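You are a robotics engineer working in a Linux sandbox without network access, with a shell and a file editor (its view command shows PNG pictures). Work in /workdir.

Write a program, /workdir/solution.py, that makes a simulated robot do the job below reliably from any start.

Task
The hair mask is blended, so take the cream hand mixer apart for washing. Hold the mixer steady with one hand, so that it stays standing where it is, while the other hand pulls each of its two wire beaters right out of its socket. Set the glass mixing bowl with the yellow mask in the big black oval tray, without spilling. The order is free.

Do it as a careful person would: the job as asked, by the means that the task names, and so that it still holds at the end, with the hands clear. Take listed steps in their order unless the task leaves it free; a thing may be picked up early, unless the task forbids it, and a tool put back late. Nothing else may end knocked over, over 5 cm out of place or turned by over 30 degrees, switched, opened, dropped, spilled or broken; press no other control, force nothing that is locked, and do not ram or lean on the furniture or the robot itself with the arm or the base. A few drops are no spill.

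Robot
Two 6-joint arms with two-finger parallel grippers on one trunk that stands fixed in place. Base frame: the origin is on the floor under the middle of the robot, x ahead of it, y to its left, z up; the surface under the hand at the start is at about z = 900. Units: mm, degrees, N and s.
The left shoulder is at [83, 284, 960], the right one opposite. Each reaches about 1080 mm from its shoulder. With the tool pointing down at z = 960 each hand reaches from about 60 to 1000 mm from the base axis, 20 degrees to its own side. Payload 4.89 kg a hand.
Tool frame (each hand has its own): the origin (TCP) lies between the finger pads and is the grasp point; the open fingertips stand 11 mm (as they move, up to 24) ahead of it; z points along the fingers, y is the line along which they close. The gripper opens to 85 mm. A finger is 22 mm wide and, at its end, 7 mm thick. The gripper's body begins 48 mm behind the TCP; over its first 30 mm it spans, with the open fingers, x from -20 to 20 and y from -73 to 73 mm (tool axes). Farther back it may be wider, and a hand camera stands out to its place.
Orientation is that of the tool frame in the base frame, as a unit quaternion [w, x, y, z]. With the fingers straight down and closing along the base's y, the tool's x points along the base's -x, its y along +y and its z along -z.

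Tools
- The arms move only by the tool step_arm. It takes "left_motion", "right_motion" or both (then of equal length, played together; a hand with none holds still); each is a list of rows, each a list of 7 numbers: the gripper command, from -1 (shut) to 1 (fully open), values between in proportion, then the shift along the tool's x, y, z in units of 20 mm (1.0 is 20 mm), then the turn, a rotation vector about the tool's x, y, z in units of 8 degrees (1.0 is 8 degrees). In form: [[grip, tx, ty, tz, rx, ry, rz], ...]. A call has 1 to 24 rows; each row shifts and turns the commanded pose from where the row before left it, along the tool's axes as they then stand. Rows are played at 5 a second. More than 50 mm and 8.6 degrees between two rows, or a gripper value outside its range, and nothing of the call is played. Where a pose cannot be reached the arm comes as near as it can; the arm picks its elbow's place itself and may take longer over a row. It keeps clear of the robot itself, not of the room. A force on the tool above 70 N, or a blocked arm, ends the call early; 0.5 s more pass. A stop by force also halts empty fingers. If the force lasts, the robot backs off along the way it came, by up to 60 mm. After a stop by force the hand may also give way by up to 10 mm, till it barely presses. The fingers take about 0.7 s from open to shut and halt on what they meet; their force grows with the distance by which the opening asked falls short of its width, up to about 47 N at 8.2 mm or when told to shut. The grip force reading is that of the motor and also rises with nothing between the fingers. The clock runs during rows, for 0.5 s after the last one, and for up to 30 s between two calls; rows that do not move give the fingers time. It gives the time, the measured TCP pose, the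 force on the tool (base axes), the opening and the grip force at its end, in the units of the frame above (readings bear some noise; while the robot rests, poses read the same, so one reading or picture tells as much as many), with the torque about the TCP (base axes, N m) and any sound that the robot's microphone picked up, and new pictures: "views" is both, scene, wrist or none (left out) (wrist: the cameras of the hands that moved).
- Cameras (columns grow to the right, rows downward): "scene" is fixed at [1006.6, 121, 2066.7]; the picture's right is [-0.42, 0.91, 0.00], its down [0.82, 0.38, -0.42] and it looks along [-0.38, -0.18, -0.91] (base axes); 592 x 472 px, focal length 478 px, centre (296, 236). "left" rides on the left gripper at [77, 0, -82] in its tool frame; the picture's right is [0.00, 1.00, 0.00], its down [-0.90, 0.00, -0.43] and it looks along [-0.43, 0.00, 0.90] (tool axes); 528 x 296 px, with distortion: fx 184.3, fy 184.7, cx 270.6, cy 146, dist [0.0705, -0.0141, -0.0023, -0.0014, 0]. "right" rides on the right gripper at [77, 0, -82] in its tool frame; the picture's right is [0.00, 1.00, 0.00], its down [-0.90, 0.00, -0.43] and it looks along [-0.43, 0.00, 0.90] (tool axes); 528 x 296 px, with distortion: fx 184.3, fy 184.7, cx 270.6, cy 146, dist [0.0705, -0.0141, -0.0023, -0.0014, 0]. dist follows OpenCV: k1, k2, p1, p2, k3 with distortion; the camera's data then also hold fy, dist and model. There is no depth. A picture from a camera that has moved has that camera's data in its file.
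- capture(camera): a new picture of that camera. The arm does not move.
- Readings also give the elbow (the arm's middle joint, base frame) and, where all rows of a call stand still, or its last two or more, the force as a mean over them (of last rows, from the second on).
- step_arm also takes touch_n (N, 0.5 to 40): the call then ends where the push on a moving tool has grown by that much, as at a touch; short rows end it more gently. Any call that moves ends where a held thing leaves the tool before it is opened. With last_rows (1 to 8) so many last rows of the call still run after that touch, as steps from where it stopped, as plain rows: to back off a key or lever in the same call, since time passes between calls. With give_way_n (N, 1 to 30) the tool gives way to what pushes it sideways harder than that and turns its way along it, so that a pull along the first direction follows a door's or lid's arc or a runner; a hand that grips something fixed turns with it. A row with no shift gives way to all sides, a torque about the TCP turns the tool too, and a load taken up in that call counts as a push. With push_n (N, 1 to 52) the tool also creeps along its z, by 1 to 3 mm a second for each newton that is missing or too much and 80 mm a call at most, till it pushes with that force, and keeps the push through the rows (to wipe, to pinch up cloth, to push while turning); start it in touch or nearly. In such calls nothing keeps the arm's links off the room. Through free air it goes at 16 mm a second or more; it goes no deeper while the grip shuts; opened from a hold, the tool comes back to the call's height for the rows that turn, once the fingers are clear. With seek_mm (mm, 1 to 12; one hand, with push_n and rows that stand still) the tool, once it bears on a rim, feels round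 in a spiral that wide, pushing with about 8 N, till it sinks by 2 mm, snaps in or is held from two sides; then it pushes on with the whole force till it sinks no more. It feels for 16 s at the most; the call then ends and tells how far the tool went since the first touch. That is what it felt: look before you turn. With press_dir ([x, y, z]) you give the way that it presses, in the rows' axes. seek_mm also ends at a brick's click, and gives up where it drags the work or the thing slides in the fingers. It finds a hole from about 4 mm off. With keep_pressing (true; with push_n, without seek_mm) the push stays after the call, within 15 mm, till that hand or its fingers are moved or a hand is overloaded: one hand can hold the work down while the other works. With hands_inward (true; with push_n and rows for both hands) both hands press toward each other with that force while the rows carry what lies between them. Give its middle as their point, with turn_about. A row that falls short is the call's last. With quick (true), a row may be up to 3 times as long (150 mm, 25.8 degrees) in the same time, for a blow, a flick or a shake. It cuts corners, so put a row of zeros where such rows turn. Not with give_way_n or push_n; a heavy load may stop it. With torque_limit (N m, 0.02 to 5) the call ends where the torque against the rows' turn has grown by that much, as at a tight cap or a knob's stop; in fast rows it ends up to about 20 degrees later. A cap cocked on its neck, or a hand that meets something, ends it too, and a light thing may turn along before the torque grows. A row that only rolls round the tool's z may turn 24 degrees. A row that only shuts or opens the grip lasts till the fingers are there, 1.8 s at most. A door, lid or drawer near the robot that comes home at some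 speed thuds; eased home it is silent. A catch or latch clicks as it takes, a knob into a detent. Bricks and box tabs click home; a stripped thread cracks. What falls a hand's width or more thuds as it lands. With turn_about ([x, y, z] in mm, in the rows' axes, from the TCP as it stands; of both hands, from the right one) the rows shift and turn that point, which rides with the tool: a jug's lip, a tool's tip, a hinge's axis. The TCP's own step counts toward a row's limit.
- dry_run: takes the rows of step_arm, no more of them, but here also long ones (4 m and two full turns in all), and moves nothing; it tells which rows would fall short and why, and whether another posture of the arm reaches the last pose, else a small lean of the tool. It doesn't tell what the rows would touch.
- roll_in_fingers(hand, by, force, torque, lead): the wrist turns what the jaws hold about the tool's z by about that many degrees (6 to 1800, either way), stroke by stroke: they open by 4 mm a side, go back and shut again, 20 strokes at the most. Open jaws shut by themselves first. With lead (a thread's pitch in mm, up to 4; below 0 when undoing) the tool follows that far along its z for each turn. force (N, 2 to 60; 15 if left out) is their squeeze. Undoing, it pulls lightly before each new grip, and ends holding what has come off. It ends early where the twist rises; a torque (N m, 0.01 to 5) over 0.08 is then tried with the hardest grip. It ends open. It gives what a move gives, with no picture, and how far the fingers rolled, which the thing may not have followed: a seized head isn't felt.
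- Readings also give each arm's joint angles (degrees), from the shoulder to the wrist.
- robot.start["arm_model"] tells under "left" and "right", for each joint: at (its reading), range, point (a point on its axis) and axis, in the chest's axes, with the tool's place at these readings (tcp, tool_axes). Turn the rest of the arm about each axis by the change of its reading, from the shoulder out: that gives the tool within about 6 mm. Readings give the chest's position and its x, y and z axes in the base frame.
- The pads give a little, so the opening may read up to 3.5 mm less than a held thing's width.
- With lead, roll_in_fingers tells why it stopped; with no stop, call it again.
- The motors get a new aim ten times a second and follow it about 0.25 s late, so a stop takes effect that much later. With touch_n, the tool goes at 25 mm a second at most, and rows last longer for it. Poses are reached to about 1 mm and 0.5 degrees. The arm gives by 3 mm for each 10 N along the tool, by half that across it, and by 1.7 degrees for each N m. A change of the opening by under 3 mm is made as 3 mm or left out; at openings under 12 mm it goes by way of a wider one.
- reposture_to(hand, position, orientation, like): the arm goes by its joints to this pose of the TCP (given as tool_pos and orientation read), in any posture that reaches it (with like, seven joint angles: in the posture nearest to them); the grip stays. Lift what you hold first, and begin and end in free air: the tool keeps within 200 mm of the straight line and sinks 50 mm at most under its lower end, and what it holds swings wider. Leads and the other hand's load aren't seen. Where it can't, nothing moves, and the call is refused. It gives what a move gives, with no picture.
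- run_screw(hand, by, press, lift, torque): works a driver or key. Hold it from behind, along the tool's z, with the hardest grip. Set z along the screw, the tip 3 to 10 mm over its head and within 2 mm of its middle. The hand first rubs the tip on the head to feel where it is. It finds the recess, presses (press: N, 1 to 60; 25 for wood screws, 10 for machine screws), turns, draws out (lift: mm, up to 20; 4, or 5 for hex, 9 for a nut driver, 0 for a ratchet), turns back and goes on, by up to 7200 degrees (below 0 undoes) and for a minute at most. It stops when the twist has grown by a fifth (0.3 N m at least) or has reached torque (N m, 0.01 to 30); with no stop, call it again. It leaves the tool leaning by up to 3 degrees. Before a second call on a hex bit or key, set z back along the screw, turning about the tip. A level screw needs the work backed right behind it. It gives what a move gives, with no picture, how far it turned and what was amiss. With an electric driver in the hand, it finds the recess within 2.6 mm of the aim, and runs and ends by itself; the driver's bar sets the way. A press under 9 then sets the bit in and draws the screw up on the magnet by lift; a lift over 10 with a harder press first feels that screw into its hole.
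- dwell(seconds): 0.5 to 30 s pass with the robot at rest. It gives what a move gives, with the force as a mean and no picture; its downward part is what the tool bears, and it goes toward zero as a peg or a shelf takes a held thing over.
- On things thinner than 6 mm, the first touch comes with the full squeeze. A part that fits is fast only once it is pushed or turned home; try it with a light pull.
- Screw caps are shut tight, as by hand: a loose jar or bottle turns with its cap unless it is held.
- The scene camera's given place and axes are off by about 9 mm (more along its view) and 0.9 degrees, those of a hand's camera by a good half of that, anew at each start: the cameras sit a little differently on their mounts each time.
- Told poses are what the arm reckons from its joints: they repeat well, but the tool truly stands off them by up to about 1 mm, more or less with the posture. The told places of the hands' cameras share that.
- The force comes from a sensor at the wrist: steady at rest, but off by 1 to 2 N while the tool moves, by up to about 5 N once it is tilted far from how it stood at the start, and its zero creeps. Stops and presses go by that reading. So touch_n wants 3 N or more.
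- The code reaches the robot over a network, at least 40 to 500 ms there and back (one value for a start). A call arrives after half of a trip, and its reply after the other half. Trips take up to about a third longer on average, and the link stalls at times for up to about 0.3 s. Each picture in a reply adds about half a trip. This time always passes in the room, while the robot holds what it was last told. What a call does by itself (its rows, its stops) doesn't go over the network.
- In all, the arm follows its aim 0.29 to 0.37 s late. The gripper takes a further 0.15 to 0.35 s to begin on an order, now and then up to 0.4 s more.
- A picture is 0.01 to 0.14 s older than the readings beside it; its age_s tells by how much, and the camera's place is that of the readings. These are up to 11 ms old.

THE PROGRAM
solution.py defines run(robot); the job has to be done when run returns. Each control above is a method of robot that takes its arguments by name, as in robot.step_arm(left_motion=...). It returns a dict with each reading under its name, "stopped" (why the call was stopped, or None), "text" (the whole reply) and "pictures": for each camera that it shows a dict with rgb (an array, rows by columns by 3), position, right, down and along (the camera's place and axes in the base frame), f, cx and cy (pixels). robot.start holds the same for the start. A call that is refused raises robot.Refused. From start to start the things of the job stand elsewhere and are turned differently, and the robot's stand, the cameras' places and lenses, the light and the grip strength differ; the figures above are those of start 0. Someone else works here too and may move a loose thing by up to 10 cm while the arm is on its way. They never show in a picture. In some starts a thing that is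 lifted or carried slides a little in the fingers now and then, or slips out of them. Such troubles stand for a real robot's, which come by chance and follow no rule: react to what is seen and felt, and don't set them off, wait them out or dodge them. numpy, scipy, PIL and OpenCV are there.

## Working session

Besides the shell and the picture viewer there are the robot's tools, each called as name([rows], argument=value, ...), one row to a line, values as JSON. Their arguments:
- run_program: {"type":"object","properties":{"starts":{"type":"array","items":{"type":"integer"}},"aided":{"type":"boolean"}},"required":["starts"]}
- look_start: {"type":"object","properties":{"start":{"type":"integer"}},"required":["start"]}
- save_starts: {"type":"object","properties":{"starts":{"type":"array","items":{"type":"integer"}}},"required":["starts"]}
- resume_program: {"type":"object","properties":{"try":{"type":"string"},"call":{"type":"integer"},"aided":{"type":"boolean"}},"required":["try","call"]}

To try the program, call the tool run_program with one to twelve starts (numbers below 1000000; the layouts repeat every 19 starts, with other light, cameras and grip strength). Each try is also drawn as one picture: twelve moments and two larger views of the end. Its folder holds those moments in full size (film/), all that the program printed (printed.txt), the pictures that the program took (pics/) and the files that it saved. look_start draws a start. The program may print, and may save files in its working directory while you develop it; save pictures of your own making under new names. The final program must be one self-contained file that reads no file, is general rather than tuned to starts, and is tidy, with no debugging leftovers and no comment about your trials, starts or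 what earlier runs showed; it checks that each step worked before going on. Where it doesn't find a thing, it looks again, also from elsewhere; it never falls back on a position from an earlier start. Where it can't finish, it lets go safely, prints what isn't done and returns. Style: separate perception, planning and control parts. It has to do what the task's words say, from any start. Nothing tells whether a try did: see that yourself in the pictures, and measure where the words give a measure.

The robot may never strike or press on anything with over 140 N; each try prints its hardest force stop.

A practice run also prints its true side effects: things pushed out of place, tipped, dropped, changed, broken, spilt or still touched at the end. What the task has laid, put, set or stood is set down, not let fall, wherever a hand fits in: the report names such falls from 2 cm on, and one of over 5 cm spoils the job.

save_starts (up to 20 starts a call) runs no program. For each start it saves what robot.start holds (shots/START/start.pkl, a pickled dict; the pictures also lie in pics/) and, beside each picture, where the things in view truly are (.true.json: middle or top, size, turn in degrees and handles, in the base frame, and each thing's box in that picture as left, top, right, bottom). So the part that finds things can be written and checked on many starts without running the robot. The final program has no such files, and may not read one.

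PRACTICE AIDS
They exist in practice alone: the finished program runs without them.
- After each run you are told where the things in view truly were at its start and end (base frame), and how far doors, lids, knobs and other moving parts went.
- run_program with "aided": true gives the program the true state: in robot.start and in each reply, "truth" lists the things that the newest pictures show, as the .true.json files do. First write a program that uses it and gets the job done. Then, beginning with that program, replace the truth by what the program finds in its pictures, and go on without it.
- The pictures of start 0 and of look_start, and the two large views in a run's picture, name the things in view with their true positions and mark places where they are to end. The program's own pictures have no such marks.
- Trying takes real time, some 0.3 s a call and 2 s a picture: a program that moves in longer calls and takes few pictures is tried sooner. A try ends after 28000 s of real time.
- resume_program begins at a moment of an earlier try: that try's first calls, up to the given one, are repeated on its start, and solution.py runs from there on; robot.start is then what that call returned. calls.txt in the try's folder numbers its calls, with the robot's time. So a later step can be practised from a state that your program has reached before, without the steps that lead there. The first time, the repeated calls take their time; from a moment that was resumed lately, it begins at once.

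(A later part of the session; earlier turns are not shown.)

run_program(starts=[0,1,3,16,4,5,6,8], aided=true)

```text
start 0: the program ran to its end; ended at 140 s after 87 calls; force stops 0; side effects: none; picture: runs/008_start0/film.png
truly, at the start (base frame, mm): hand mixer middle [604.0, 117.0, 988.0], turned -88.0 degrees; glass mixing bowl middle [625.0, 292.0, 937.0], turned 98.0 degrees; black tray top [808.0, -374.0, 904.0], turned -28.0 degrees; left beater middle [574.0, 242.0, 1051.0], turned 90.0 degrees; right beater middle [617.0, 242.0, 1051.0], turned 90.0 degrees; mixer eject button middle [595.0, 53.0, 1044.0], slid to -0.0 (shut 0.0, open 7.0); green lid of the storage pot middle [605.0, 485.0, 962.0], turned -84.0 degrees; white storage pot middle [605.0, 485.0, 933.0], turned -84.0 degrees; comb middle [360.0, -360.0, 902.0], turned -95.0 degrees
truly, at the end (base frame, mm): hand mixer middle [604.0, 118.0, 988.0], turned -89.0 degrees; left mixer spindle middle [574.0, 168.0, 1051.0], turned to -0.0 degrees (shut 0.0, open 360.0); glass mixing bowl middle [831.0, -371.0, 941.0], turned 94.0 degrees; black tray top [808.0, -374.0, 904.0], turned -28.0 degrees; green lid of the storage pot middle [605.0, 485.0, 962.0], turned -84.0 degrees; white storage pot middle [605.0, 485.0, 933.0], turned -84.0 degrees; comb middle [360.0, -360.0, 902.0], turned -95.0 degrees; silicone spatula middle [568.0, 760.0, 906.0], turned -87.0 degrees; left beater middle [504.0, 344.0, 912.0], turned -14.0 degrees; spoon middle [635.0, 655.0, 909.0], turned -82.0 degrees
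truly, parts that move: mixer eject button slides from 0 (shut) to 7 (open) mm: -0 at the start, -0 to -0 on the way, -0 at the end; left mixer spindle turns from 0 (shut) to 360 (open) degrees: -0 at the start, -0 to -0 on the way, -0 at the end; right mixer spindle turns from 0 (shut) to 360 (open) degrees: 0 at the start, 0 to 0 on the way, 0 at the end; mixer speed slider slides from 0 (shut) to 24 (open) mm: -0 at the start, -0 to -0 on the way, -0 at the end

start 1: the program ran to its end; ended at 132 s after 82 calls; force stops 0; side effects: none; picture: runs/008_start1/film.png
truly, at the start (base frame, mm): hand mixer middle [604.0, 167.0, 988.0], turned -88.0 degrees; glass mixing bowl middle [577.0, 377.0, 937.0], turned -89.0 degrees; black tray top [808.0, -324.0, 904.0], turned -28.0 degrees; left beater middle [574.0, 292.0, 1051.0], turned 90.0 degrees; mixer eject button middle [595.0, 103.0, 1044.0], slid to -0.0 (shut 0.0, open 7.0); right beater middle [617.0, 292.0, 1051.0], turned 90.0 degrees; comb middle [360.0, -310.0, 902.0], turned -95.0 degrees
truly, at the end (base frame, mm): hand mixer middle [604.0, 157.0, 988.0], turned -63.0 degrees; glass mixing bowl middle [822.0, -313.0, 941.0], turned -89.0 degrees; black tray top [808.0, -324.0, 904.0], turned -28.0 degrees; green lid of the storage pot middle [605.0, 535.0, 962.0], turned -84.0 degrees; right beater middle [358.0, 393.0, 912.0], turned -160.0 degrees; left beater middle [435.0, 391.0, 912.0], turned -18.0 degrees; white storage pot middle [605.0, 535.0, 933.0], turned -84.0 degrees; silicone spatula middle [568.0, 810.0, 906.0], turned -87.0 degrees; comb middle [360.0, -310.0, 902.0], turned -95.0 degrees; spoon middle [635.0, 705.0, 909.0], turned -82.0 degrees
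truly, parts that move: mixer eject button slides from 0 (shut) to 7 (open) mm: -0 at the start, -0 to -0 on the way, -0 at the end; left mixer spindle turns from 0 (shut) to 360 (open) degrees: -0 at the start, -0 to -0 on the way, 0 at the end; right mixer spindle turns from 0 (shut) to 360 (open) degrees: 0 at the start, 0 to 0 on the way, -0 at the end; mixer speed slider slides from 0 (shut) to 24 (open) mm: -0 at the start, -0 to -0 on the way, -0 at the end; top right kitchen unit drawer slides from 0 (shut) to 475 (open) mm: 0 at the start, 0 to 0 on the way, 0 at the end; second right kitchen unit drawer slides from 0 (shut) to 475 (open) mm: 0 at the start, 0 to 0 on the way, 0 at the end

start 3: the program ran to its end; ended at 158 s after 88 calls; force stops 0; side effects: none; picture: runs/008_start3/film.png
truly, at the start (base frame, mm): hand mixer middle [604.0, 167.0, 988.0], turned -88.0 degrees; glass mixing bowl middle [662.0, 339.0, 937.0], turned -172.0 degrees; black tray top [808.0, -324.0, 904.0], turned -28.0 degrees; left beater middle [574.0, 292.0, 1051.0], turned 90.0 degrees; right beater middle [617.0, 292.0, 1051.0], turned 90.0 degrees; mixer eject button middle [595.0, 103.0, 1044.0], slid to -0.0 (shut 0.0, open 7.0); mixer speed slider middle [592.0, 101.0, 1001.0], slid to -0.0 (shut 0.0, open 24.0); green lid of the storage pot middle [605.0, 535.0, 962.0], turned -84.0 degrees; white storage pot middle [605.0, 535.0, 933.0], turned -84.0 degrees; comb middle [360.0, -310.0, 902.0], turned -95.0 degrees
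truly, at the end (base frame, mm): hand mixer middle [603.0, 168.0, 988.0], turned -90.0 degrees; glass mixing bowl middle [807.0, -313.0, 941.0], turned -171.0 degrees; black tray top [808.0, -324.0, 904.0], turned -28.0 degrees; left beater middle [384.0, 514.0, 912.0], turned -18.0 degrees; green lid of the storage pot middle [605.0, 535.0, 962.0], turned -84.0 degrees; white storage pot middle [605.0, 535.0, 933.0], turned -84.0 degrees; silicone spatula middle [568.0, 810.0, 906.0], turned -87.0 degrees; comb middle [360.0, -310.0, 902.0], turned -95.0 degrees; spoon middle [635.0, 705.0, 909.0], turned -82.0 degrees
truly, parts that move: mixer eject button slides from 0 (shut) to 7 (open) mm: -0 at the start, -0 to -0 on the way, -0 at the end; mixer speed slider slides from 0 (shut) to 24 (open) mm: -0 at the start, -0 to -0 on the way, -0 at the end; left mixer spindle turns from 0 (shut) to 360 (open) degrees: -0 at the start, -0 to -0 on the way, -0 at the end; right mixer spindle turns from 0 (shut) to 360 (open) degrees: 0 at the start, 0 to 0 on the way, 0 at the end

start 16: the program ran to its end; ended at 154 s after 116 calls; force stops 0; side effects: none; picture: runs/008_start16/film.png
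truly, at the start (base frame, mm): hand mixer middle [604.0, 167.0, 988.0], turned -88.0 degrees; glass mixing bowl middle [612.0, 353.0, 937.0], turned 155.0 degrees; black tray top [808.0, -324.0, 904.0], turned -28.0 degrees; left beater middle [574.0, 292.0, 1051.0], turned 90.0 degrees; right beater middle [617.0, 292.0, 1051.0], turned 90.0 degrees; mixer eject button middle [595.0, 103.0, 1044.0], slid to -0.0 (shut 0.0, open 7.0); mixer speed slider middle [592.0, 101.0, 1001.0], slid to -0.0 (shut 0.0, open 24.0); green lid of the storage pot middle [605.0, 535.0, 962.0], turned -84.0 degrees; comb middle [360.0, -310.0, 902.0], turned -95.0 degrees; white storage pot middle [605.0, 535.0, 933.0], turned -84.0 degrees
truly, at the end (base frame, mm): hand mixer middle [602.0, 168.0, 988.0], turned -90.0 degrees; glass mixing bowl middle [809.0, -317.0, 941.0], turned 155.0 degrees; black tray top [808.0, -324.0, 904.0], turned -28.0 degrees; green lid of the storage pot middle [605.0, 535.0, 962.0], turned -84.0 degrees; left beater middle [454.0, 392.0, 912.0], turned -19.0 degrees; white storage pot middle [605.0, 535.0, 933.0], turned -84.0 degrees; silicone spatula middle [568.0, 810.0, 906.0], turned -87.0 degrees; comb middle [360.0, -310.0, 902.0], turned -95.0 degrees; spoon middle [635.0, 705.0, 909.0], turned -82.0 degrees
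truly, parts that move: mixer eject button slides from 0 (shut) to 7 (open) mm: -0 at the start, -0 to -0 on the way, -0 at the end; mixer speed slider slides from 0 (shut) to 24 (open) mm: -0 at the start, -0 to -0 on the way, -0 at the end; left mixer spindle turns from 0 (shut) to 360 (open) degrees: -0 at the start, -0 to -0 on the way, 0 at the end; right mixer spindle turns from 0 (shut) to 360 (open) degrees: 0 at the start, 0 to 0 on the way, -0 at the end

start 4: the program ran to its end; ended at 187 s after 95 calls; force stops 0; side effects: none; picture: runs/008_start4/film.png
truly, at the start (base frame, mm): hand mixer middle [554.0, 167.0, 988.0], turned -88.0 degrees; left mixer spindle middle [524.0, 217.0, 1051.0], turned to -0.0 degrees (shut 0.0, open 360.0); right mixer spindle middle [567.0, 217.0, 1051.0], turned to 0.0 degrees (shut 0.0, open 360.0); glass mixing bowl middle [546.0, 357.0, 937.0], turned 8.0 degrees; black tray top [758.0, -324.0, 904.0], turned -28.0 degrees; left beater middle [524.0, 292.0, 1051.0], turned 90.0 degrees; right beater middle [567.0, 292.0, 1051.0], turned 90.0 degrees; mixer eject button middle [545.0, 103.0, 1044.0], slid to -0.0 (shut 0.0, open 7.0); mixer speed slider middle [542.0, 101.0, 1001.0], slid to -0.0 (shut 0.0, open 24.0); green lid of the storage pot middle [555.0, 535.0, 962.0], turned -84.0 degrees; white storage pot middle [555.0, 535.0, 933.0], turned -84.0 degrees; brown lid of the conditioner jar middle [790.0, 423.0, 987.0], turned 120.0 degrees; jar of deep conditioner middle [790.0, 423.0, 945.0], turned 120.0 degrees; comb middle [310.0, -310.0, 902.0], turned -95.0 degrees; spoon middle [585.0, 705.0, 909.0], turned -82.0 degrees
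truly, at the end (base frame, mm): hand mixer middle [554.0, 167.0, 988.0], turned -89.0 degrees; glass mixing bowl middle [767.0, -316.0, 941.0], turned 9.0 degrees; black tray top [758.0, -324.0, 904.0], turned -28.0 degrees; green lid of the storage pot middle [555.0, 535.0, 962.0], turned -84.0 degrees; white storage pot middle [555.0, 535.0, 933.0], turned -84.0 degrees; left beater middle [393.0, 392.0, 912.0], turned -17.0 degrees; spoon middle [585.0, 705.0, 909.0], turned -82.0 degrees; silicone spatula middle [518.0, 810.0, 906.0], turned -87.0 degrees; comb middle [310.0, -310.0, 902.0], turned -95.0 degrees
truly, parts that move: left mixer spindle turns from 0 (shut) to 360 (open) degrees: -0 at the start, -0 to -0 on the way, -0 at the end; right mixer spindle turns from 0 (shut) to 360 (open) degrees: 0 at the start, 0 to 0 on the way, 0 at the end; mixer eject button slides from 0 (shut) to 7 (open) mm: -0 at the start, -0 to -0 on the way, -0 at the end; mixer speed slider slides from 0 (shut) to 24 (open) mm: -0 at the start, -0 to -0 on the way, -0 at the end

start 5: the program ran to its end; ended at 147 s after 83 calls; force stops 0; side effects: none; picture: runs/008_start5/film.png
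truly, at the start (base frame, mm): hand mixer middle [604.0, 117.0, 988.0], turned -88.0 degrees; glass mixing bowl middle [654.0, 310.0, 937.0], turned 172.0 degrees; black tray top [808.0, -374.0, 904.0], turned -28.0 degrees; left beater middle [574.0, 242.0, 1051.0], turned 90.0 degrees; right beater middle [617.0, 242.0, 1051.0], turned 90.0 degrees; mixer eject button middle [595.0, 53.0, 1044.0], slid to -0.0 (shut 0.0, open 7.0); green lid of the storage pot middle [605.0, 485.0, 962.0], turned -84.0 degrees; mixer speed slider middle [592.0, 51.0, 1001.0], slid to -0.0 (shut 0.0, open 24.0); white storage pot middle [605.0, 485.0, 933.0], turned -84.0 degrees
truly, at the end (base frame, mm): hand mixer middle [604.0, 118.0, 988.0], turned -90.0 degrees; glass mixing bowl middle [813.0, -382.0, 941.0], turned 171.0 degrees; black tray top [808.0, -374.0, 904.0], turned -28.0 degrees; green lid of the storage pot middle [605.0, 485.0, 962.0], turned -84.0 degrees; right beater middle [418.0, 343.0, 912.0], turned -163.0 degrees; white storage pot middle [605.0, 485.0, 933.0], turned -84.0 degrees; comb middle [360.0, -360.0, 902.0], turned -95.0 degrees; silicone spatula middle [568.0, 760.0, 906.0], turned -87.0 degrees; left beater middle [504.0, 343.0, 912.0], turned -19.0 degrees; spoon middle [635.0, 655.0, 909.0], turned -82.0 degrees
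truly, parts that move: mixer eject button slides from 0 (shut) to 7 (open) mm: -0 at the start, -0 to -0 on the way, -0 at the end; mixer speed slider slides from 0 (shut) to 24 (open) mm: -0 at the start, -0 to -0 on the way, -0 at the end; left mixer spindle turns from 0 (shut) to 360 (open) degrees: -0 at the start, -0 to -0 on the way, -0 at the end; right mixer spindle turns from 0 (shut) to 360 (open) degrees: 0 at the start, 0 to 0 on the way, 0 at the end

start 6: the program ran to its end; ended at 131 s after 85 calls; force stops 0; side effects: none; picture: runs/008_start6/film.png
truly, at the start (base frame, mm): hand mixer middle [554.0, 167.0, 988.0], turned -88.0 degrees; left mixer spindle middle [524.0, 217.0, 1051.0], turned to -0.0 degrees (shut 0.0, open 360.0); right mixer spindle middle [567.0, 217.0, 1051.0], turned to 0.0 degrees (shut 0.0, open 360.0); glass mixing bowl middle [622.0, 348.0, 937.0], turned 92.0 degrees; black tray top [758.0, -324.0, 904.0], turned -28.0 degrees; left beater middle [524.0, 292.0, 1051.0], turned 90.0 degrees; right beater middle [567.0, 292.0, 1051.0], turned 90.0 degrees; green lid of the storage pot middle [555.0, 535.0, 962.0], turned -84.0 degrees; mixer eject button middle [545.0, 103.0, 1044.0], slid to -0.0 (shut 0.0, open 7.0); white storage pot middle [555.0, 535.0, 933.0], turned -84.0 degrees; brown lid of the conditioner jar middle [790.0, 423.0, 987.0], turned 120.0 degrees; spoon middle [585.0, 705.0, 909.0], turned -82.0 degrees; comb middle [310.0, -310.0, 902.0], turned -95.0 degrees; jar of deep conditioner middle [790.0, 423.0, 945.0], turned 120.0 degrees; silicone spatula middle [518.0, 810.0, 906.0], turned -87.0 degrees
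truly, at the end (base frame, mm): hand mixer middle [554.0, 168.0, 988.0], turned -91.0 degrees; left mixer spindle middle [524.0, 218.0, 1051.0], turned to -0.0 degrees (shut 0.0, open 360.0); glass mixing bowl middle [750.0, -317.0, 941.0], turned 91.0 degrees; black tray top [758.0, -324.0, 904.0], turned -28.0 degrees; green lid of the storage pot middle [555.0, 535.0, 962.0], turned -84.0 degrees; white storage pot middle [555.0, 535.0, 933.0], turned -84.0 degrees; left beater middle [455.0, 401.0, 912.0], turned -18.0 degrees; spoon middle [585.0, 705.0, 909.0], turned -82.0 degrees; silicone spatula middle [518.0, 810.0, 906.0], turned -87.0 degrees; comb middle [310.0, -310.0, 902.0], turned -95.0 degrees
truly, parts that move: left mixer spindle turns from 0 (shut) to 360 (open) degrees: -0 at the start, -0 to -0 on the way, -0 at the end; right mixer spindle turns from 0 (shut) to 360 (open) degrees: 0 at the start, 0 to 0 on the way, 0 at the end; mixer eject button slides from 0 (shut) to 7 (open) mm: -0 at the start, -0 to -0 on the way, -0 at the end; mixer speed slider slides from 0 (shut) to 24 (open) mm: -0 at the start, -0 to -0 on the way, -0 at the end

start 8: the program ran to its end; ended at 127 s after 83 calls; force stops 0; side effects: none; picture: runs/008_start8/film.png
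truly, at the start (base frame, mm): hand mixer middle [554.0, 167.0, 988.0], turned -88.0 degrees; left mixer spindle middle [524.0, 217.0, 1051.0], turned to -0.0 degrees (shut 0.0, open 360.0); right mixer spindle middle [567.0, 217.0, 1051.0], turned to 0.0 degrees (shut 0.0, open 360.0); glass mixing bowl middle [629.0, 342.0, 937.0], turned -94.0 degrees; black tray top [758.0, -324.0, 904.0], turned -28.0 degrees; mixer eject button middle [545.0, 103.0, 1044.0], slid to -0.0 (shut 0.0, open 7.0); left beater middle [524.0, 292.0, 1051.0], turned 90.0 degrees; right beater middle [567.0, 292.0, 1051.0], turned 90.0 degrees; mixer speed slider middle [542.0, 101.0, 1001.0], slid to -0.0 (shut 0.0, open 24.0); green lid of the storage pot middle [555.0, 535.0, 962.0], turned -84.0 degrees; white storage pot middle [555.0, 535.0, 933.0], turned -84.0 degrees; comb middle [310.0, -310.0, 902.0], turned -95.0 degrees; brown lid of the conditioner jar middle [790.0, 423.0, 987.0], turned 120.0 degrees; spoon middle [585.0, 705.0, 909.0], turned -82.0 degrees; jar of deep conditioner middle [790.0, 423.0, 945.0], turned 120.0 degrees; mixer cord middle [822.0, 33.0, 933.0]
truly, at the end (base frame, mm): hand mixer middle [553.0, 168.0, 988.0], turned -90.0 degrees; glass mixing bowl middle [758.0, -337.0, 941.0], turned -92.0 degrees; black tray top [758.0, -324.0, 904.0], turned -28.0 degrees; green lid of the storage pot middle [555.0, 535.0, 962.0], turned -84.0 degrees; white storage pot middle [555.0, 535.0, 933.0], turned -84.0 degrees; right beater middle [382.0, 397.0, 912.0], turned -165.0 degrees; left beater middle [452.0, 394.0, 912.0], turned -17.0 degrees; spoon middle [585.0, 705.0, 909.0], turned -82.0 degrees; silicone spatula middle [518.0, 810.0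, 906.0], turned -87.0 degrees; comb middle [310.0, -310.0, 902.0], turned -95.0 degrees
truly, parts that move: left mixer spindle turns from 0 (shut) to 360 (open) degrees: -0 at the start, -0 to -0 on the way, -0 at the end; right mixer spindle turns from 0 (shut) to 360 (open) degrees: 0 at the start, 0 to 0 on the way, 0 at the end; mixer eject button slides from 0 (shut) to 7 (open) mm: -0 at the start, -0 to -0 on the way, -0 at the end; mixer speed slider slides from 0 (shut) to 24 (open) mm: -0 at the start, -0 to -0 on the way, -0 at the end
```

```bash
cd /workdir; cat runs/008_start1/dbg.txt | cut -c1-170; cat runs/008_start*/printed.txt
```

```text
   #1 capture scene
   #2 capture scene
   #3 capture scene
   #4 left 9 t 4.0 [463.8, 558.6, 1226.0] F [0.2, -0.3, 0.5] w 85.0 
   #5 capture left
   #6 right 14 t 7.8 [595.9, 139.7, 1144.8] F [0.5, -0.5, 0.0] w 85.0 
   #7 capture right
home mixer right [593.95 231.26 900.    91.67] [592.67 227.31 900.    91.43] [594.71 228.54 900.26  90.02] [0.57 0.6  0.52] True [ 1.33 -3.53  2.55 -0.17 -0.15  0.2 ]
mixer Mixer(pose=array([594.71, 228.54, 900.26,  90.02]), seated=[21.5, -21.5]) [0.6  0.53]
   #8 right 3 t 9.6 [594.8, 136.5, 1145.1] F [0.6, 0.3, 0.4] w 85.0 
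   #9 right 1 t 11.1 [594.9, 136.5, 1145.1] F [0.7, 0.5, 0.6] w 55.3 
   #10 right 3 t 12.5 [595.1, 136.6, 1115.3] F [0.3, 0.3, 0.0] w 55.3 
   #11 right 7 t 16.0 [595.0, 136.7, 1055.3] F [0.2, -0.4, 0.3] w 55.3 
   #12 right 1 t 17.6 [595.1, 136.5, 1055.6] F [0.9, -0.1, 2.2] w 21.7 
   #13 dry_run every row is in reach
place [430.   330.   900.    90.02] 21.5
   #14 left 14 t 21.4 [573.5, 283.3, 1135.7] F [-0.2, 0.0, 0.4] w 85.0 
   #15 capture left
shaft [596.11 232.17 899.67  89.94] [0.52 0.62 0.54] True [-2.18  3.96 -0.97 -0.08 -0.14 -0.01]
   #16 left 1 t 23.5 [573.4, 283.4, 1135.8] F [-0.2, 0.0, 0.1] w 28.3 
   #17 left 3 t 24.8 [573.4, 286.2, 1109.7] F [-0.5, -0.1, -0.2] w 28.3 
   #18 left 6 t 28.0 [574.7, 286.9, 1060.1] F [-0.3, -0.4, 0.5] w 28.3 
   #19 left 1 t 29.5 [574.3, 286.9, 1060.0] F [-1.8, -0.3, 0.3] w 5.2 
   #20 left 14 t 33.1 [574.5, 334.7, 1059.5] F [0.0, -0.2, 0.3] w 5.2 
   #21 left 6 t 35.0 [430.1, 384.6, 1059.3] F [0.6, -0.1, -0.6] w 5.2 
   #22 left 5 t 36.8 [429.7, 385.9, 940.0] F [0.2, -0.2, -0.3] w 5.2 
   #23 left 9 t 39.0 [430.5, 386.1, 925.3] F [0.1, -0.2, 0.0] w 5.2 stopped in row 8 (left hand): the force on the tool changed by as much as was asked; the commanded pos
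   #24 left 1 t 40.3 [430.4, 386.0, 925.3] F [-0.1, -0.4, 0.0] w 28.0 
   #25 left 7 t 42.5 [429.2, 355.6, 1135.4] F [0.4, 0.1, -0.7] w 28.0 
   #26 left 14 t 46.0 [410.2, 384.7, 1226.5] F [0.3, -0.4, 0.0] w 85.0 
   #27 capture left
laid [434.27 329.39 900.01  82.78]
   #28 dry_run every row is in reach
place [360.   330.   900.    90.02] -21.5
   #29 left 14 t 50.1 [616.3, 284.1, 1135.2] F [-0.6, 0.1, -0.3] w 85.0 
   #30 capture left
shaft [596.38 231.2  899.28  90.22] [0.51 0.66] True [-2.13  4.   -0.98 -0.05 -0.15  0.01]
   #31 left 1 t 52.0 [616.2, 284.1, 1135.3] F [-0.6, -0.3, -0.2] w 28.3 
   #32 left 3 t 53.3 [617.4, 285.2, 1110.1] F [0.3, 0.1, -0.1] w 28.3 
   #33 left 6 t 56.5 [616.8, 285.2, 1059.8] F [-0.1, -0.2, 0.4] w 28.3 
   #34 left 1 t 58.0 [616.7, 285.3, 1059.7] F [-1.6, 0.1, 0.8] w 5.2 
   #35 left 14 t 61.6 [616.3, 333.7, 1058.7] F [-0.6, -1.0, -0.8] w 5.2 
   #36 left 8 t 63.9 [360.4, 385.5, 1059.1] F [0.7, -0.2, -1.1] w 5.2 
   #37 left 5 t 65.7 [359.3, 385.2, 940.3] F [0.5, -0.1, 0.0] w 5.2 
   #38 left 9 t 67.8 [359.5, 385.0, 925.4] F [0.4, -0.5, 0.3] w 5.2 stopped in row 7 (left hand): the force on the tool changed by as much as was asked; the commanded pos
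   #39 left 1 t 69.1 [359.5, 385.0, 925.4] F [0.4, -0.3, -0.1] w 28.0 
   #40 left 7 t 71.3 [359.7, 355.1, 1134.3] F [0.3, 0.3, -1.0] w 28.0 
   #41 left 14 t 74.8 [339.8, 384.8, 1227.2] F [-0.3, -0.9, -0.5] w 85.0 
   #42 capture left
laid [365.39 330.03 900.01  90.18]
   #43 left 7 t 77.3 [380.1, 580.4, 1249.7] F [-0.1, -0.5, 0.0] w 85.0 
   #44 right 1 t 78.8 [594.8, 136.5, 1055.5] F [0.5, 0.1, 0.5] w 50.4 
   #45 right 4 t 80.4 [594.8, 136.3, 1135.3] F [0.7, -0.4, -0.2] w 50.4 
   #46 right 3 t 81.7 [594.4, 136.2, 1144.8] F [0.3, 0.2, 0.1] w 85.0 
   #47 capture right
home mixer right [594.71 228.54 900.26  90.02] [593.56 226.84 900.    90.38] [595.54 227.91 900.23  88.12] [0.59 0.17 0.22] True [ 1.32 -3.44  2.61 -0.14 -0.14  0.2 ]
mixer Mixer(pose=array([595.54, 227.91, 900.23,  88.12]), seated=[]) [0.18 0.22]
   #48 capture scene
   #49 right 14 t 86.0 [478.1, 29.9, 1226.7] F [0.2, 0.0, 0.2] w 85.0 
   #50 capture right
   #51 right 9 t 88.7 [505.5, 195.9, 1214.7] F [0.4, -0.5, 0.4] w 85.0 
   #52 capture right
home bowl right [579.4 378.4 900.    0. ] [575.91 375.73 900.     0.  ] [575.3  377.03 901.07  -0.  ] [0.72] True [ 1.19 -3.57  2.67 -0.22 -0.11  0.15]
   #53 dry_run every row is in reach
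carry right RimGrip(azimuth=220, turn=1) [[ 575.53  354.94]
 [ 510.91  281.7 ]
 [ 446.29  208.46]
 [ 442.78  120.82]
 [ 476.59   32.89]
 [ 544.57  -37.24]
 [ 612.56 -107.37]
 [ 680.54 -177.49]
 [ 748.52 -247.62]
 [ 816.51 -317.75]]
   #54 right 9 t 92.8 [460.8, 280.7, 1135.9] F [0.5, 0.8, -0.6] w 85.0 
   #55 right 1 t 94.3 [460.8, 280.7, 1136.0] F [0.3, 0.7, -0.3] w 36.0 
   #56 capture right
bowl [577.3  377.8  901.48  -0.  ] [0.65]
   #57 right 5 t 96.3 [496.0, 309.8, 1030.4] F [0.6, 0.9, -0.3] w 36.0 
   #58 capture right
bowl [576.86 377.45 901.5   -0.  ] [0.65]
   #59 right 7 t 100.5 [516.6, 327.1, 966.4] F [0.3, 0.4, -0.5] w 36.0 
   #60 capture right
   #61 right 1 t 103.2 [516.3, 326.6, 966.4] F [0.4, 0.9, -1.2] w 3.5 
   #62 capture right
   #63 right 3 t 105.6 [516.6, 327.0, 980.9] F [0.7, 0.8, -5.0] w 3.5 
   #64 capture right
leg [576.86 377.45 915.  ] True -2.0 0.9689453464872267 [ 0.7  0.8 -5. ]
   #65 right 9 t 108.4 [418.4, 195.2, 978.5] F [0.4, 1.4, -4.1] w 3.5 
   #66 capture right
leg [478.6  245.08 915.  ] True -2.0 0.9119971911517485 [ 0.4  1.4 -4.1]
   #67 right 9 t 111.2 [391.4, 48.1, 980.4] F [0.8, 1.1, -4.9] w 3.5 
   #68 capture right
leg [451.88  98.75 915.  ] True -1.5 0.9495360501610771 [ 0.8  1.1 -4.9]
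   #69 right 8 t 113.8 [468.2, -70.2, 980.1] F [0.7, 1.6, -5.3] w 3.5 
   #70 capture right
leg [527.58 -19.71 915.  ] True -0.5 0.9517278467092032 [ 0.7  1.6 -5.3]
   #71 capture scene
   #72 right 17 t 118.5 [688.2, -299.0, 983.5] F [0.5, 1.1, -5.6] w 3.1 
   #73 capture right
leg [ 748.52 -247.62  919.  ] True 2.0 0.8780639999606651 [ 0.5  1.1 -5.6]
   #74 right 6 t 120.7 [757.3, -368.0, 983.6] F [0.8, 1.3, -5.2] w 3.1 
   #75 capture right
leg [ 816.51 -317.75  919.  ] True 2.0 0.8483396242318934 [ 0.8  1.3 -5.2]
   #76 right 23 t 122.8 [756.9, -367.9, 973.0] F [0.7, 1.0, -3.3] w 3.1 stopped in row 6 (right hand): the force on the tool changed by as much as was asked; the commande
   #77 right 1 t 124.2 [757.0, -368.0, 973.1] F [0.4, 1.1, -0.1] w 36.0 
   #78 right 6 t 126.1 [703.6, -412.5, 1135.2] F [0.1, 1.1, -0.4] w 36.0 
   #79 right 9 t 128.7 [741.4, -322.8, 1206.3] F [0.5, 0.1, 0.3] w 85.0 
   #80 capture right
home bowl right [ 817.43 -317.54  900.      0.  ] [ 821.36 -311.27  900.      0.  ] [ 814.6  -313.66  900.8    -0.  ] [0.69] True [ 1.23 -3.58  2.68 -0.21 -0.11  0.19]
   #81 right 12 t 132.1 [379.3, -578.9, 1250.6] F [0.6, 0.0, -0.4] w 85.0 
   #82 capture scene
```

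View /workdir/runs/008_start1/film.png

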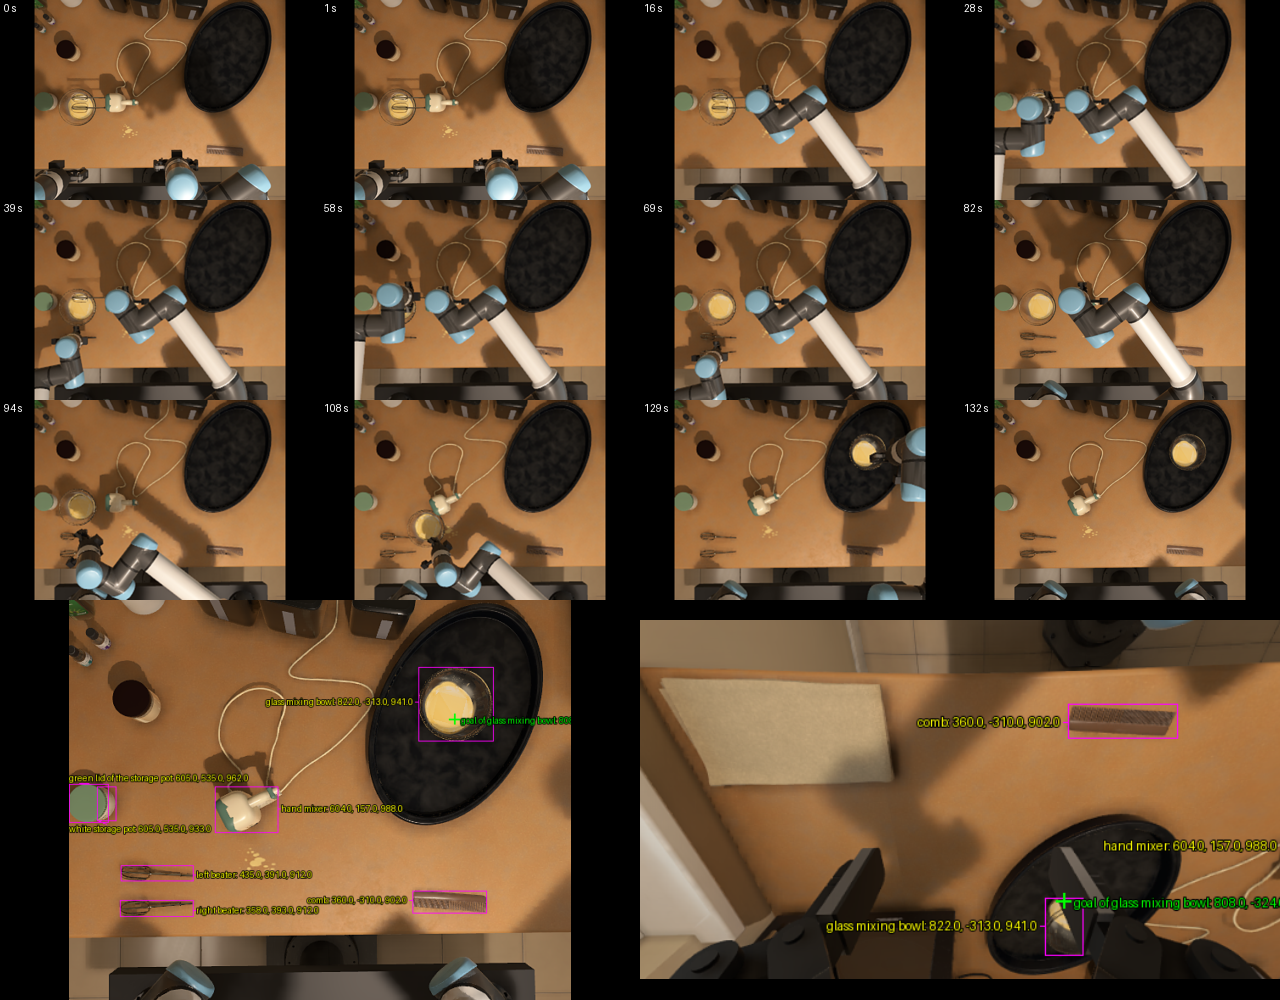

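```bash
cd /workdir; for s in 16 4; do echo == $s; grep -n "carry" -m1 runs/008_start$s/dbg.txt; awk '/^carry/{f=1} f' runs/008_start$s/dbg.txt | cut -c1-150 | grep -v "capture"; done
```

```text
== 16
67:carry right RimGrip(azimuth=180, turn=1) [[ 633.07  347.4 ]
carry right RimGrip(azimuth=180, turn=1) [[ 633.07  347.4 ]
 [ 728.9   322.85]
 [ 814.83  275.17]
 [ 838.08  186.7 ]
 [ 835.09   87.83]
 [ 832.09  -11.04]
 [ 808.84 -101.16]
 [ 802.05 -196.4 ]
 [ 804.4  -295.29]]
   #56 right 14 t 89.6 [458.3, 353.3, 1135.7] F [0.2, -1.7, 0.1] w 85.2 
   #57 right 1 t 91.1 [458.3, 353.1, 1135.9] F [0.0, -1.7, 0.0] w 36.0 
bowl [612.7  353.33 899.93   0.  ] [0.62]
   #59 right 5 t 93.0 [506.6, 354.0, 1029.8] F [0.2, -1.1, -0.4] w 36.0 
bowl [611.38 353.06 900.87  -0.  ] [0.67]
   #61 right 7 t 97.0 [533.1, 353.0, 965.5] F [0.1, -0.7, -0.5] w 36.0 
   #63 right 1 t 99.9 [533.3, 352.7, 965.6] F [0.5, -0.8, -1.3] w 4.5 
   #65 right 3 t 102.3 [532.4, 353.2, 980.0] F [0.9, -1.6, -5.5] w 4.5 
leg [611.38 353.06 915.  ] True -5.0 0.9443868643358637 [ 0.9 -1.6 -5.5]
   #67 right 9 t 105.4 [671.7, 311.3, 978.6] F [1.0, -1.1, -4.9] w 4.5 
leg [772.99 301.15 915.  ] False -3.5 0.9353757145105395 [ 1.  -1.1 -4.9]
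   #69 right 22 t 107.9 [671.9, 312.0, 962.9] F [0.4, -0.4, -2.3] w 4.5 stopped in row 9 (right hand): the force on the tool changed by as much as was
   #70 right 1 t 110.3 [671.7, 311.7, 963.0] F [0.9, -1.0, -0.4] w 36.0 
   #71 right 7 t 111.8 [622.5, 309.4, 1074.0] F [0.1, -1.9, -0.8] w 36.0 
   #72 right 4 t 112.8 [613.0, 307.5, 1093.5] F [0.8, -1.3, -0.5] w 36.0 
   #73 right 14 t 114.3 [616.1, 304.8, 1097.4] F [0.9, -1.7, -0.2] w 84.9 
home bowl right [750.2 311.3 900.    0. ] [752.42 312.21 900.     0.  ] [754.2  311.92 900.91  -0.  ] [0.71] True [ 1.95  1.23 -0.83 -0.32 -0.28 -0.24
   #75 dry_run right hand would fall short: row 3, 4, 5 (row 3: joint 3 at its end (1 is at the shoulder); short by
   #76 dry_run right hand would fall short: row 1, 2, 3, 4, 5, 6 (row 1: joint 3 at its end (1 is at the shoulder);
   #77 dry_run right hand would fall short: row 1, 2, 3, 4, 5, 6 (row 1: joint 3 at its end (1 is at the shoulder);
   #78 dry_run right hand would fall short: row 1, 2, 3, 4, 5, 6 (row 1: joint 3 at its end (1 is at the shoulder);
   #79 dry_run right hand would fall short: row 1, 2, 3, 4, 5, 6 (row 1: joint 3 at its end (1 is at the shoulder);
   #80 dry_run right hand would fall short: row 1, 2, 3, 4, 5, 6, 7 (row 1: joint 3 at its end (1 is at the shoulde
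   #81 dry_run right hand would fall short: row 1, 2, 3, 4, 5, 6, 7, 8 (row 1: joint 3 at its end (1 is at the shou
   #82 dry_run right hand would fall short: row 1, 2 (row 1: joint 3 at its end (1 is at the shoulder); short by 94
   #83 dry_run right hand would fall short: row 1, 2, 3, 4, 5 (row 1: joint 3 at its end (1 is at the shoulder); sh
   #84 dry_run right hand would fall short: row 1, 2, 3, 4, 5, 6, 7 (row 1: joint 3 at its end (1 is at the shoulde
   #85 dry_run right hand would fall short: row 3 (row 3: joint 3 at its end (1 is at the shoulder); short by 10.0 
   #86 dry_run right hand would fall short: row 1, 2, 3 (row 1: joint 3 at its end (1 is at the shoulder); short by
   #87 dry_run right hand would fall short: row 1, 2, 3, 4 (row 1: joint 3 at its end (1 is at the shoulder); short
   #88 dry_run every row is in reach
carry right RimGrip(azimuth=240, turn=1) [[ 776.33  303.67]
 [ 820.    222.29]
 [ 800.24  127.55]
 [ 801.29   28.09]
 [ 802.35  -71.36]
 [ 803.41 -170.82]
 [ 804.46 -270.28]]
   #89 right 3 t 116.9 [606.7, 303.4, 1115.4] F [0.7, -1.3, -0.5] w 84.9 
   #90 right 9 t 119.4 [679.4, 181.2, 1136.5] F [0.7, 0.4, 0.9] w 84.9 
   #91 right 1 t 120.9 [679.2, 181.3, 1136.6] F [0.9, 0.6, 0.8] w 36.0 
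bowl [753.05 312.17 900.36  -0.  ] [0.74]
   #93 right 5 t 122.7 [699.8, 220.4, 1029.4] F [1.3, 0.0, 0.1] w 36.0 
bowl [752.61 311.36 900.84  -0.  ] [0.72]
   #95 right 7 t 126.7 [712.6, 243.4, 966.2] F [1.1, -0.1, 0.5] w 36.0 
   #97 right 1 t 129.2 [713.3, 243.2, 964.9] F [1.6, -0.2, -0.8] w 4.8 
   #99 right 3 t 130.7 [712.8, 242.5, 981.6] F [0.9, 0.1, -4.5] w 4.8 
leg [752.61 311.36 915.  ] True -5.0 0.9549177855642433 [ 0.9  0.1 -4.5]
   #101 right 9 t 133.5 [772.2, 107.1, 979.9] F [1.3, -0.5, -4.2] w 4.8 
leg [812.2 174.4 915. ] True -3.5 0.9687291052528975 [ 1.3 -0.5 -4.2]
   #103 right 8 t 136.8 [763.0, -40.1, 979.4] F [1.2, -0.1, -4.5] w 4.8 
leg [801.29  28.09 915.  ] True -2.0 0.96472918911989 [ 1.2 -0.1 -4.5]
   #106 right 17 t 141.3 [765.2, -338.4, 983.4] F [1.3, 0.3, -3.9] w 4.8 
leg [ 804.46 -270.28  919.  ] True -4.5 0.9302166069860517 [ 1.3  0.3 -3.9]
   #108 right 4 t 143.0 [765.4, -387.9, 984.5] F [0.4, 0.5, -4.2] w 4.8 
leg [ 804.99 -320.01  919.  ] True -3.5 0.9117835378221878 [ 0.4  0.5 -4.2]
   #110 right 24 t 145.3 [765.9, -387.8, 968.5] F [0.8, -1.0, -1.9] w 4.8 stopped in row 8 (right hand): the force on the tool changed by as much as w
   #111 right 1 t 146.6 [765.9, -387.8, 968.5] F [0.8, 0.2, 0.4] w 36.0 
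   #112 right 7 t 148.7 [730.0, -449.4, 1135.1] F [1.1, 0.4, -0.5] w 36.0 
   #113 right 7 t 150.9 [728.6, -325.1, 1207.0] F [0.6, 0.1, 0.8] w 85.2 
home bowl right [ 804.65 -319.92  900.      0.  ] [ 803.5 -318.5  900.     0. ] [ 809.93 -316.08  898.77    0.  ] [0.75] True [ 1.96  1.13 -0.72 -0.35
   #115 right 12 t 154.3 [379.4, -579.8, 1249.3] F [0.1, 0.2, 0.0] w 85.2 
== 4
68:carry right RimGrip(azimuth=180, turn=1) [[ 564.75  343.54]
carry right RimGrip(azimuth=180, turn=1) [[ 564.75  343.54]
 [ 660.46  325.58]
 [ 750.2   284.9 ]
 [ 808.86  212.89]
 [ 802.29  114.3 ]
 [ 766.8    26.8 ]
 [ 760.65  -69.19]
 [ 761.36 -168.  ]
 [ 762.08 -266.81]]
   #57 right 14 t 112.5 [393.4, 358.1, 1135.0] F [-0.1, -1.0, -1.4] w 85.2 
   #58 right 1 t 115.3 [393.3, 357.9, 1134.4] F [0.3, -0.7, -1.1] w 35.7 
bowl [545.78 357.93 899.51   0.  ] [0.59]
   #60 right 5 t 118.0 [439.8, 358.8, 1028.8] F [0.4, -1.3, -1.0] w 35.7 
bowl [545.32 357.74 900.92  -0.  ] [0.63]
   #62 right 7 t 122.9 [466.5, 358.2, 966.6] F [-0.5, -1.4, -0.8] w 35.7 
   #64 right 1 t 126.5 [466.6, 357.9, 966.1] F [0.9, -1.1, -1.4] w 3.3 
   #66 right 3 t 128.9 [466.1, 357.6, 981.8] F [0.2, -1.4, -5.7] w 3.3 
leg [545.32 357.74 915.  ] True -3.5 0.950617578049343 [ 0.2 -1.4 -5.7]
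   #68 right 9 t 133.3 [628.4, 307.3, 978.3] F [0.8, -0.5, -5.0] w 3.3 
leg [706.01 306.99 915.  ] True -2.0 0.9370529936680917 [ 0.8 -0.5 -5. ]
   #70 right 9 t 136.8 [727.6, 187.6, 980.8] F [0.3, -0.6, -6.1] w 3.3 
leg [807.22 188.24 915.  ] True -1.5 0.9336574859524445 [ 0.3 -0.6 -6.1]
   #72 right 9 t 140.4 [688.1, 26.6, 979.0] F [0.0, -0.2, -5.2] w 3.3 
leg [766.8  26.8 915. ] True -2.5 0.9216643053880627 [ 0.  -0.2 -5.2]
   #75 right 17 t 146.3 [684.6, -265.9, 984.2] F [0.0, -0.6, -5.4] w 3.3 
leg [ 762.08 -266.81  919.  ] True -3.5 0.8689386332935704 [ 0.  -0.6 -5.4]
   #77 right 4 t 148.8 [684.0, -316.7, 984.4] F [0.1, -0.3, -5.3] w 3.3 
leg [ 762.44 -316.21  919.  ] True -1.5 0.874989579983614 [ 0.1 -0.3 -5.3]
   #79 right 24 t 152.0 [684.5, -316.7, 967.7] F [0.7, -0.7, -2.8] w 3.3 stopped in row 8 (right hand): the force on the tool changed by as much as wa
   #80 right 1 t 153.7 [684.5, -316.7, 967.8] F [0.0, -0.9, -0.7] w 36.0 
   #81 right 7 t 156.2 [613.2, -317.1, 1135.1] F [0.3, 0.0, -0.5] w 36.0 
   #82 right 14 t 160.0 [686.9, -322.7, 1206.5] F [-1.4, 0.0, -0.9] w 85.2 
home bowl right [ 762.5 -316.7  900.     0. ] [ 760.64 -321.07  900.      0.  ] [ 759.47 -316.72  900.41   -0.  ] [0.67] True [ 3.36  0.32  5.21 -0.22
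   #84 right 11 t 164.0 [379.7, -579.8, 1249.3] F [0.7, 0.1, -0.3] w 85.2 
   #87 right 12 t 169.9 [742.0, -317.4, 1227.6] F [-0.2, -0.1, -0.4] w 85.2 
   #89 right 12 t 174.1 [378.9, -580.4, 1249.6] F [0.0, 0.4, -0.7] w 85.2 
   #90 right 6 t 176.3 [429.4, -450.5, 1225.9] F [-0.6, -0.5, 0.0] w 85.2 
   #92 right 6 t 179.4 [379.8, -579.7, 1250.9] F [0.0, -0.1, -0.6] w 85.2 
   #93 right 12 t 182.8 [429.5, -149.4, 1224.8] F [0.0, 0.1, 0.2] w 85.2 
   #95 right 12 t 187.1 [379.2, -580.8, 1250.2] F [-0.3, -0.2, 0.8] w 85.2 
```

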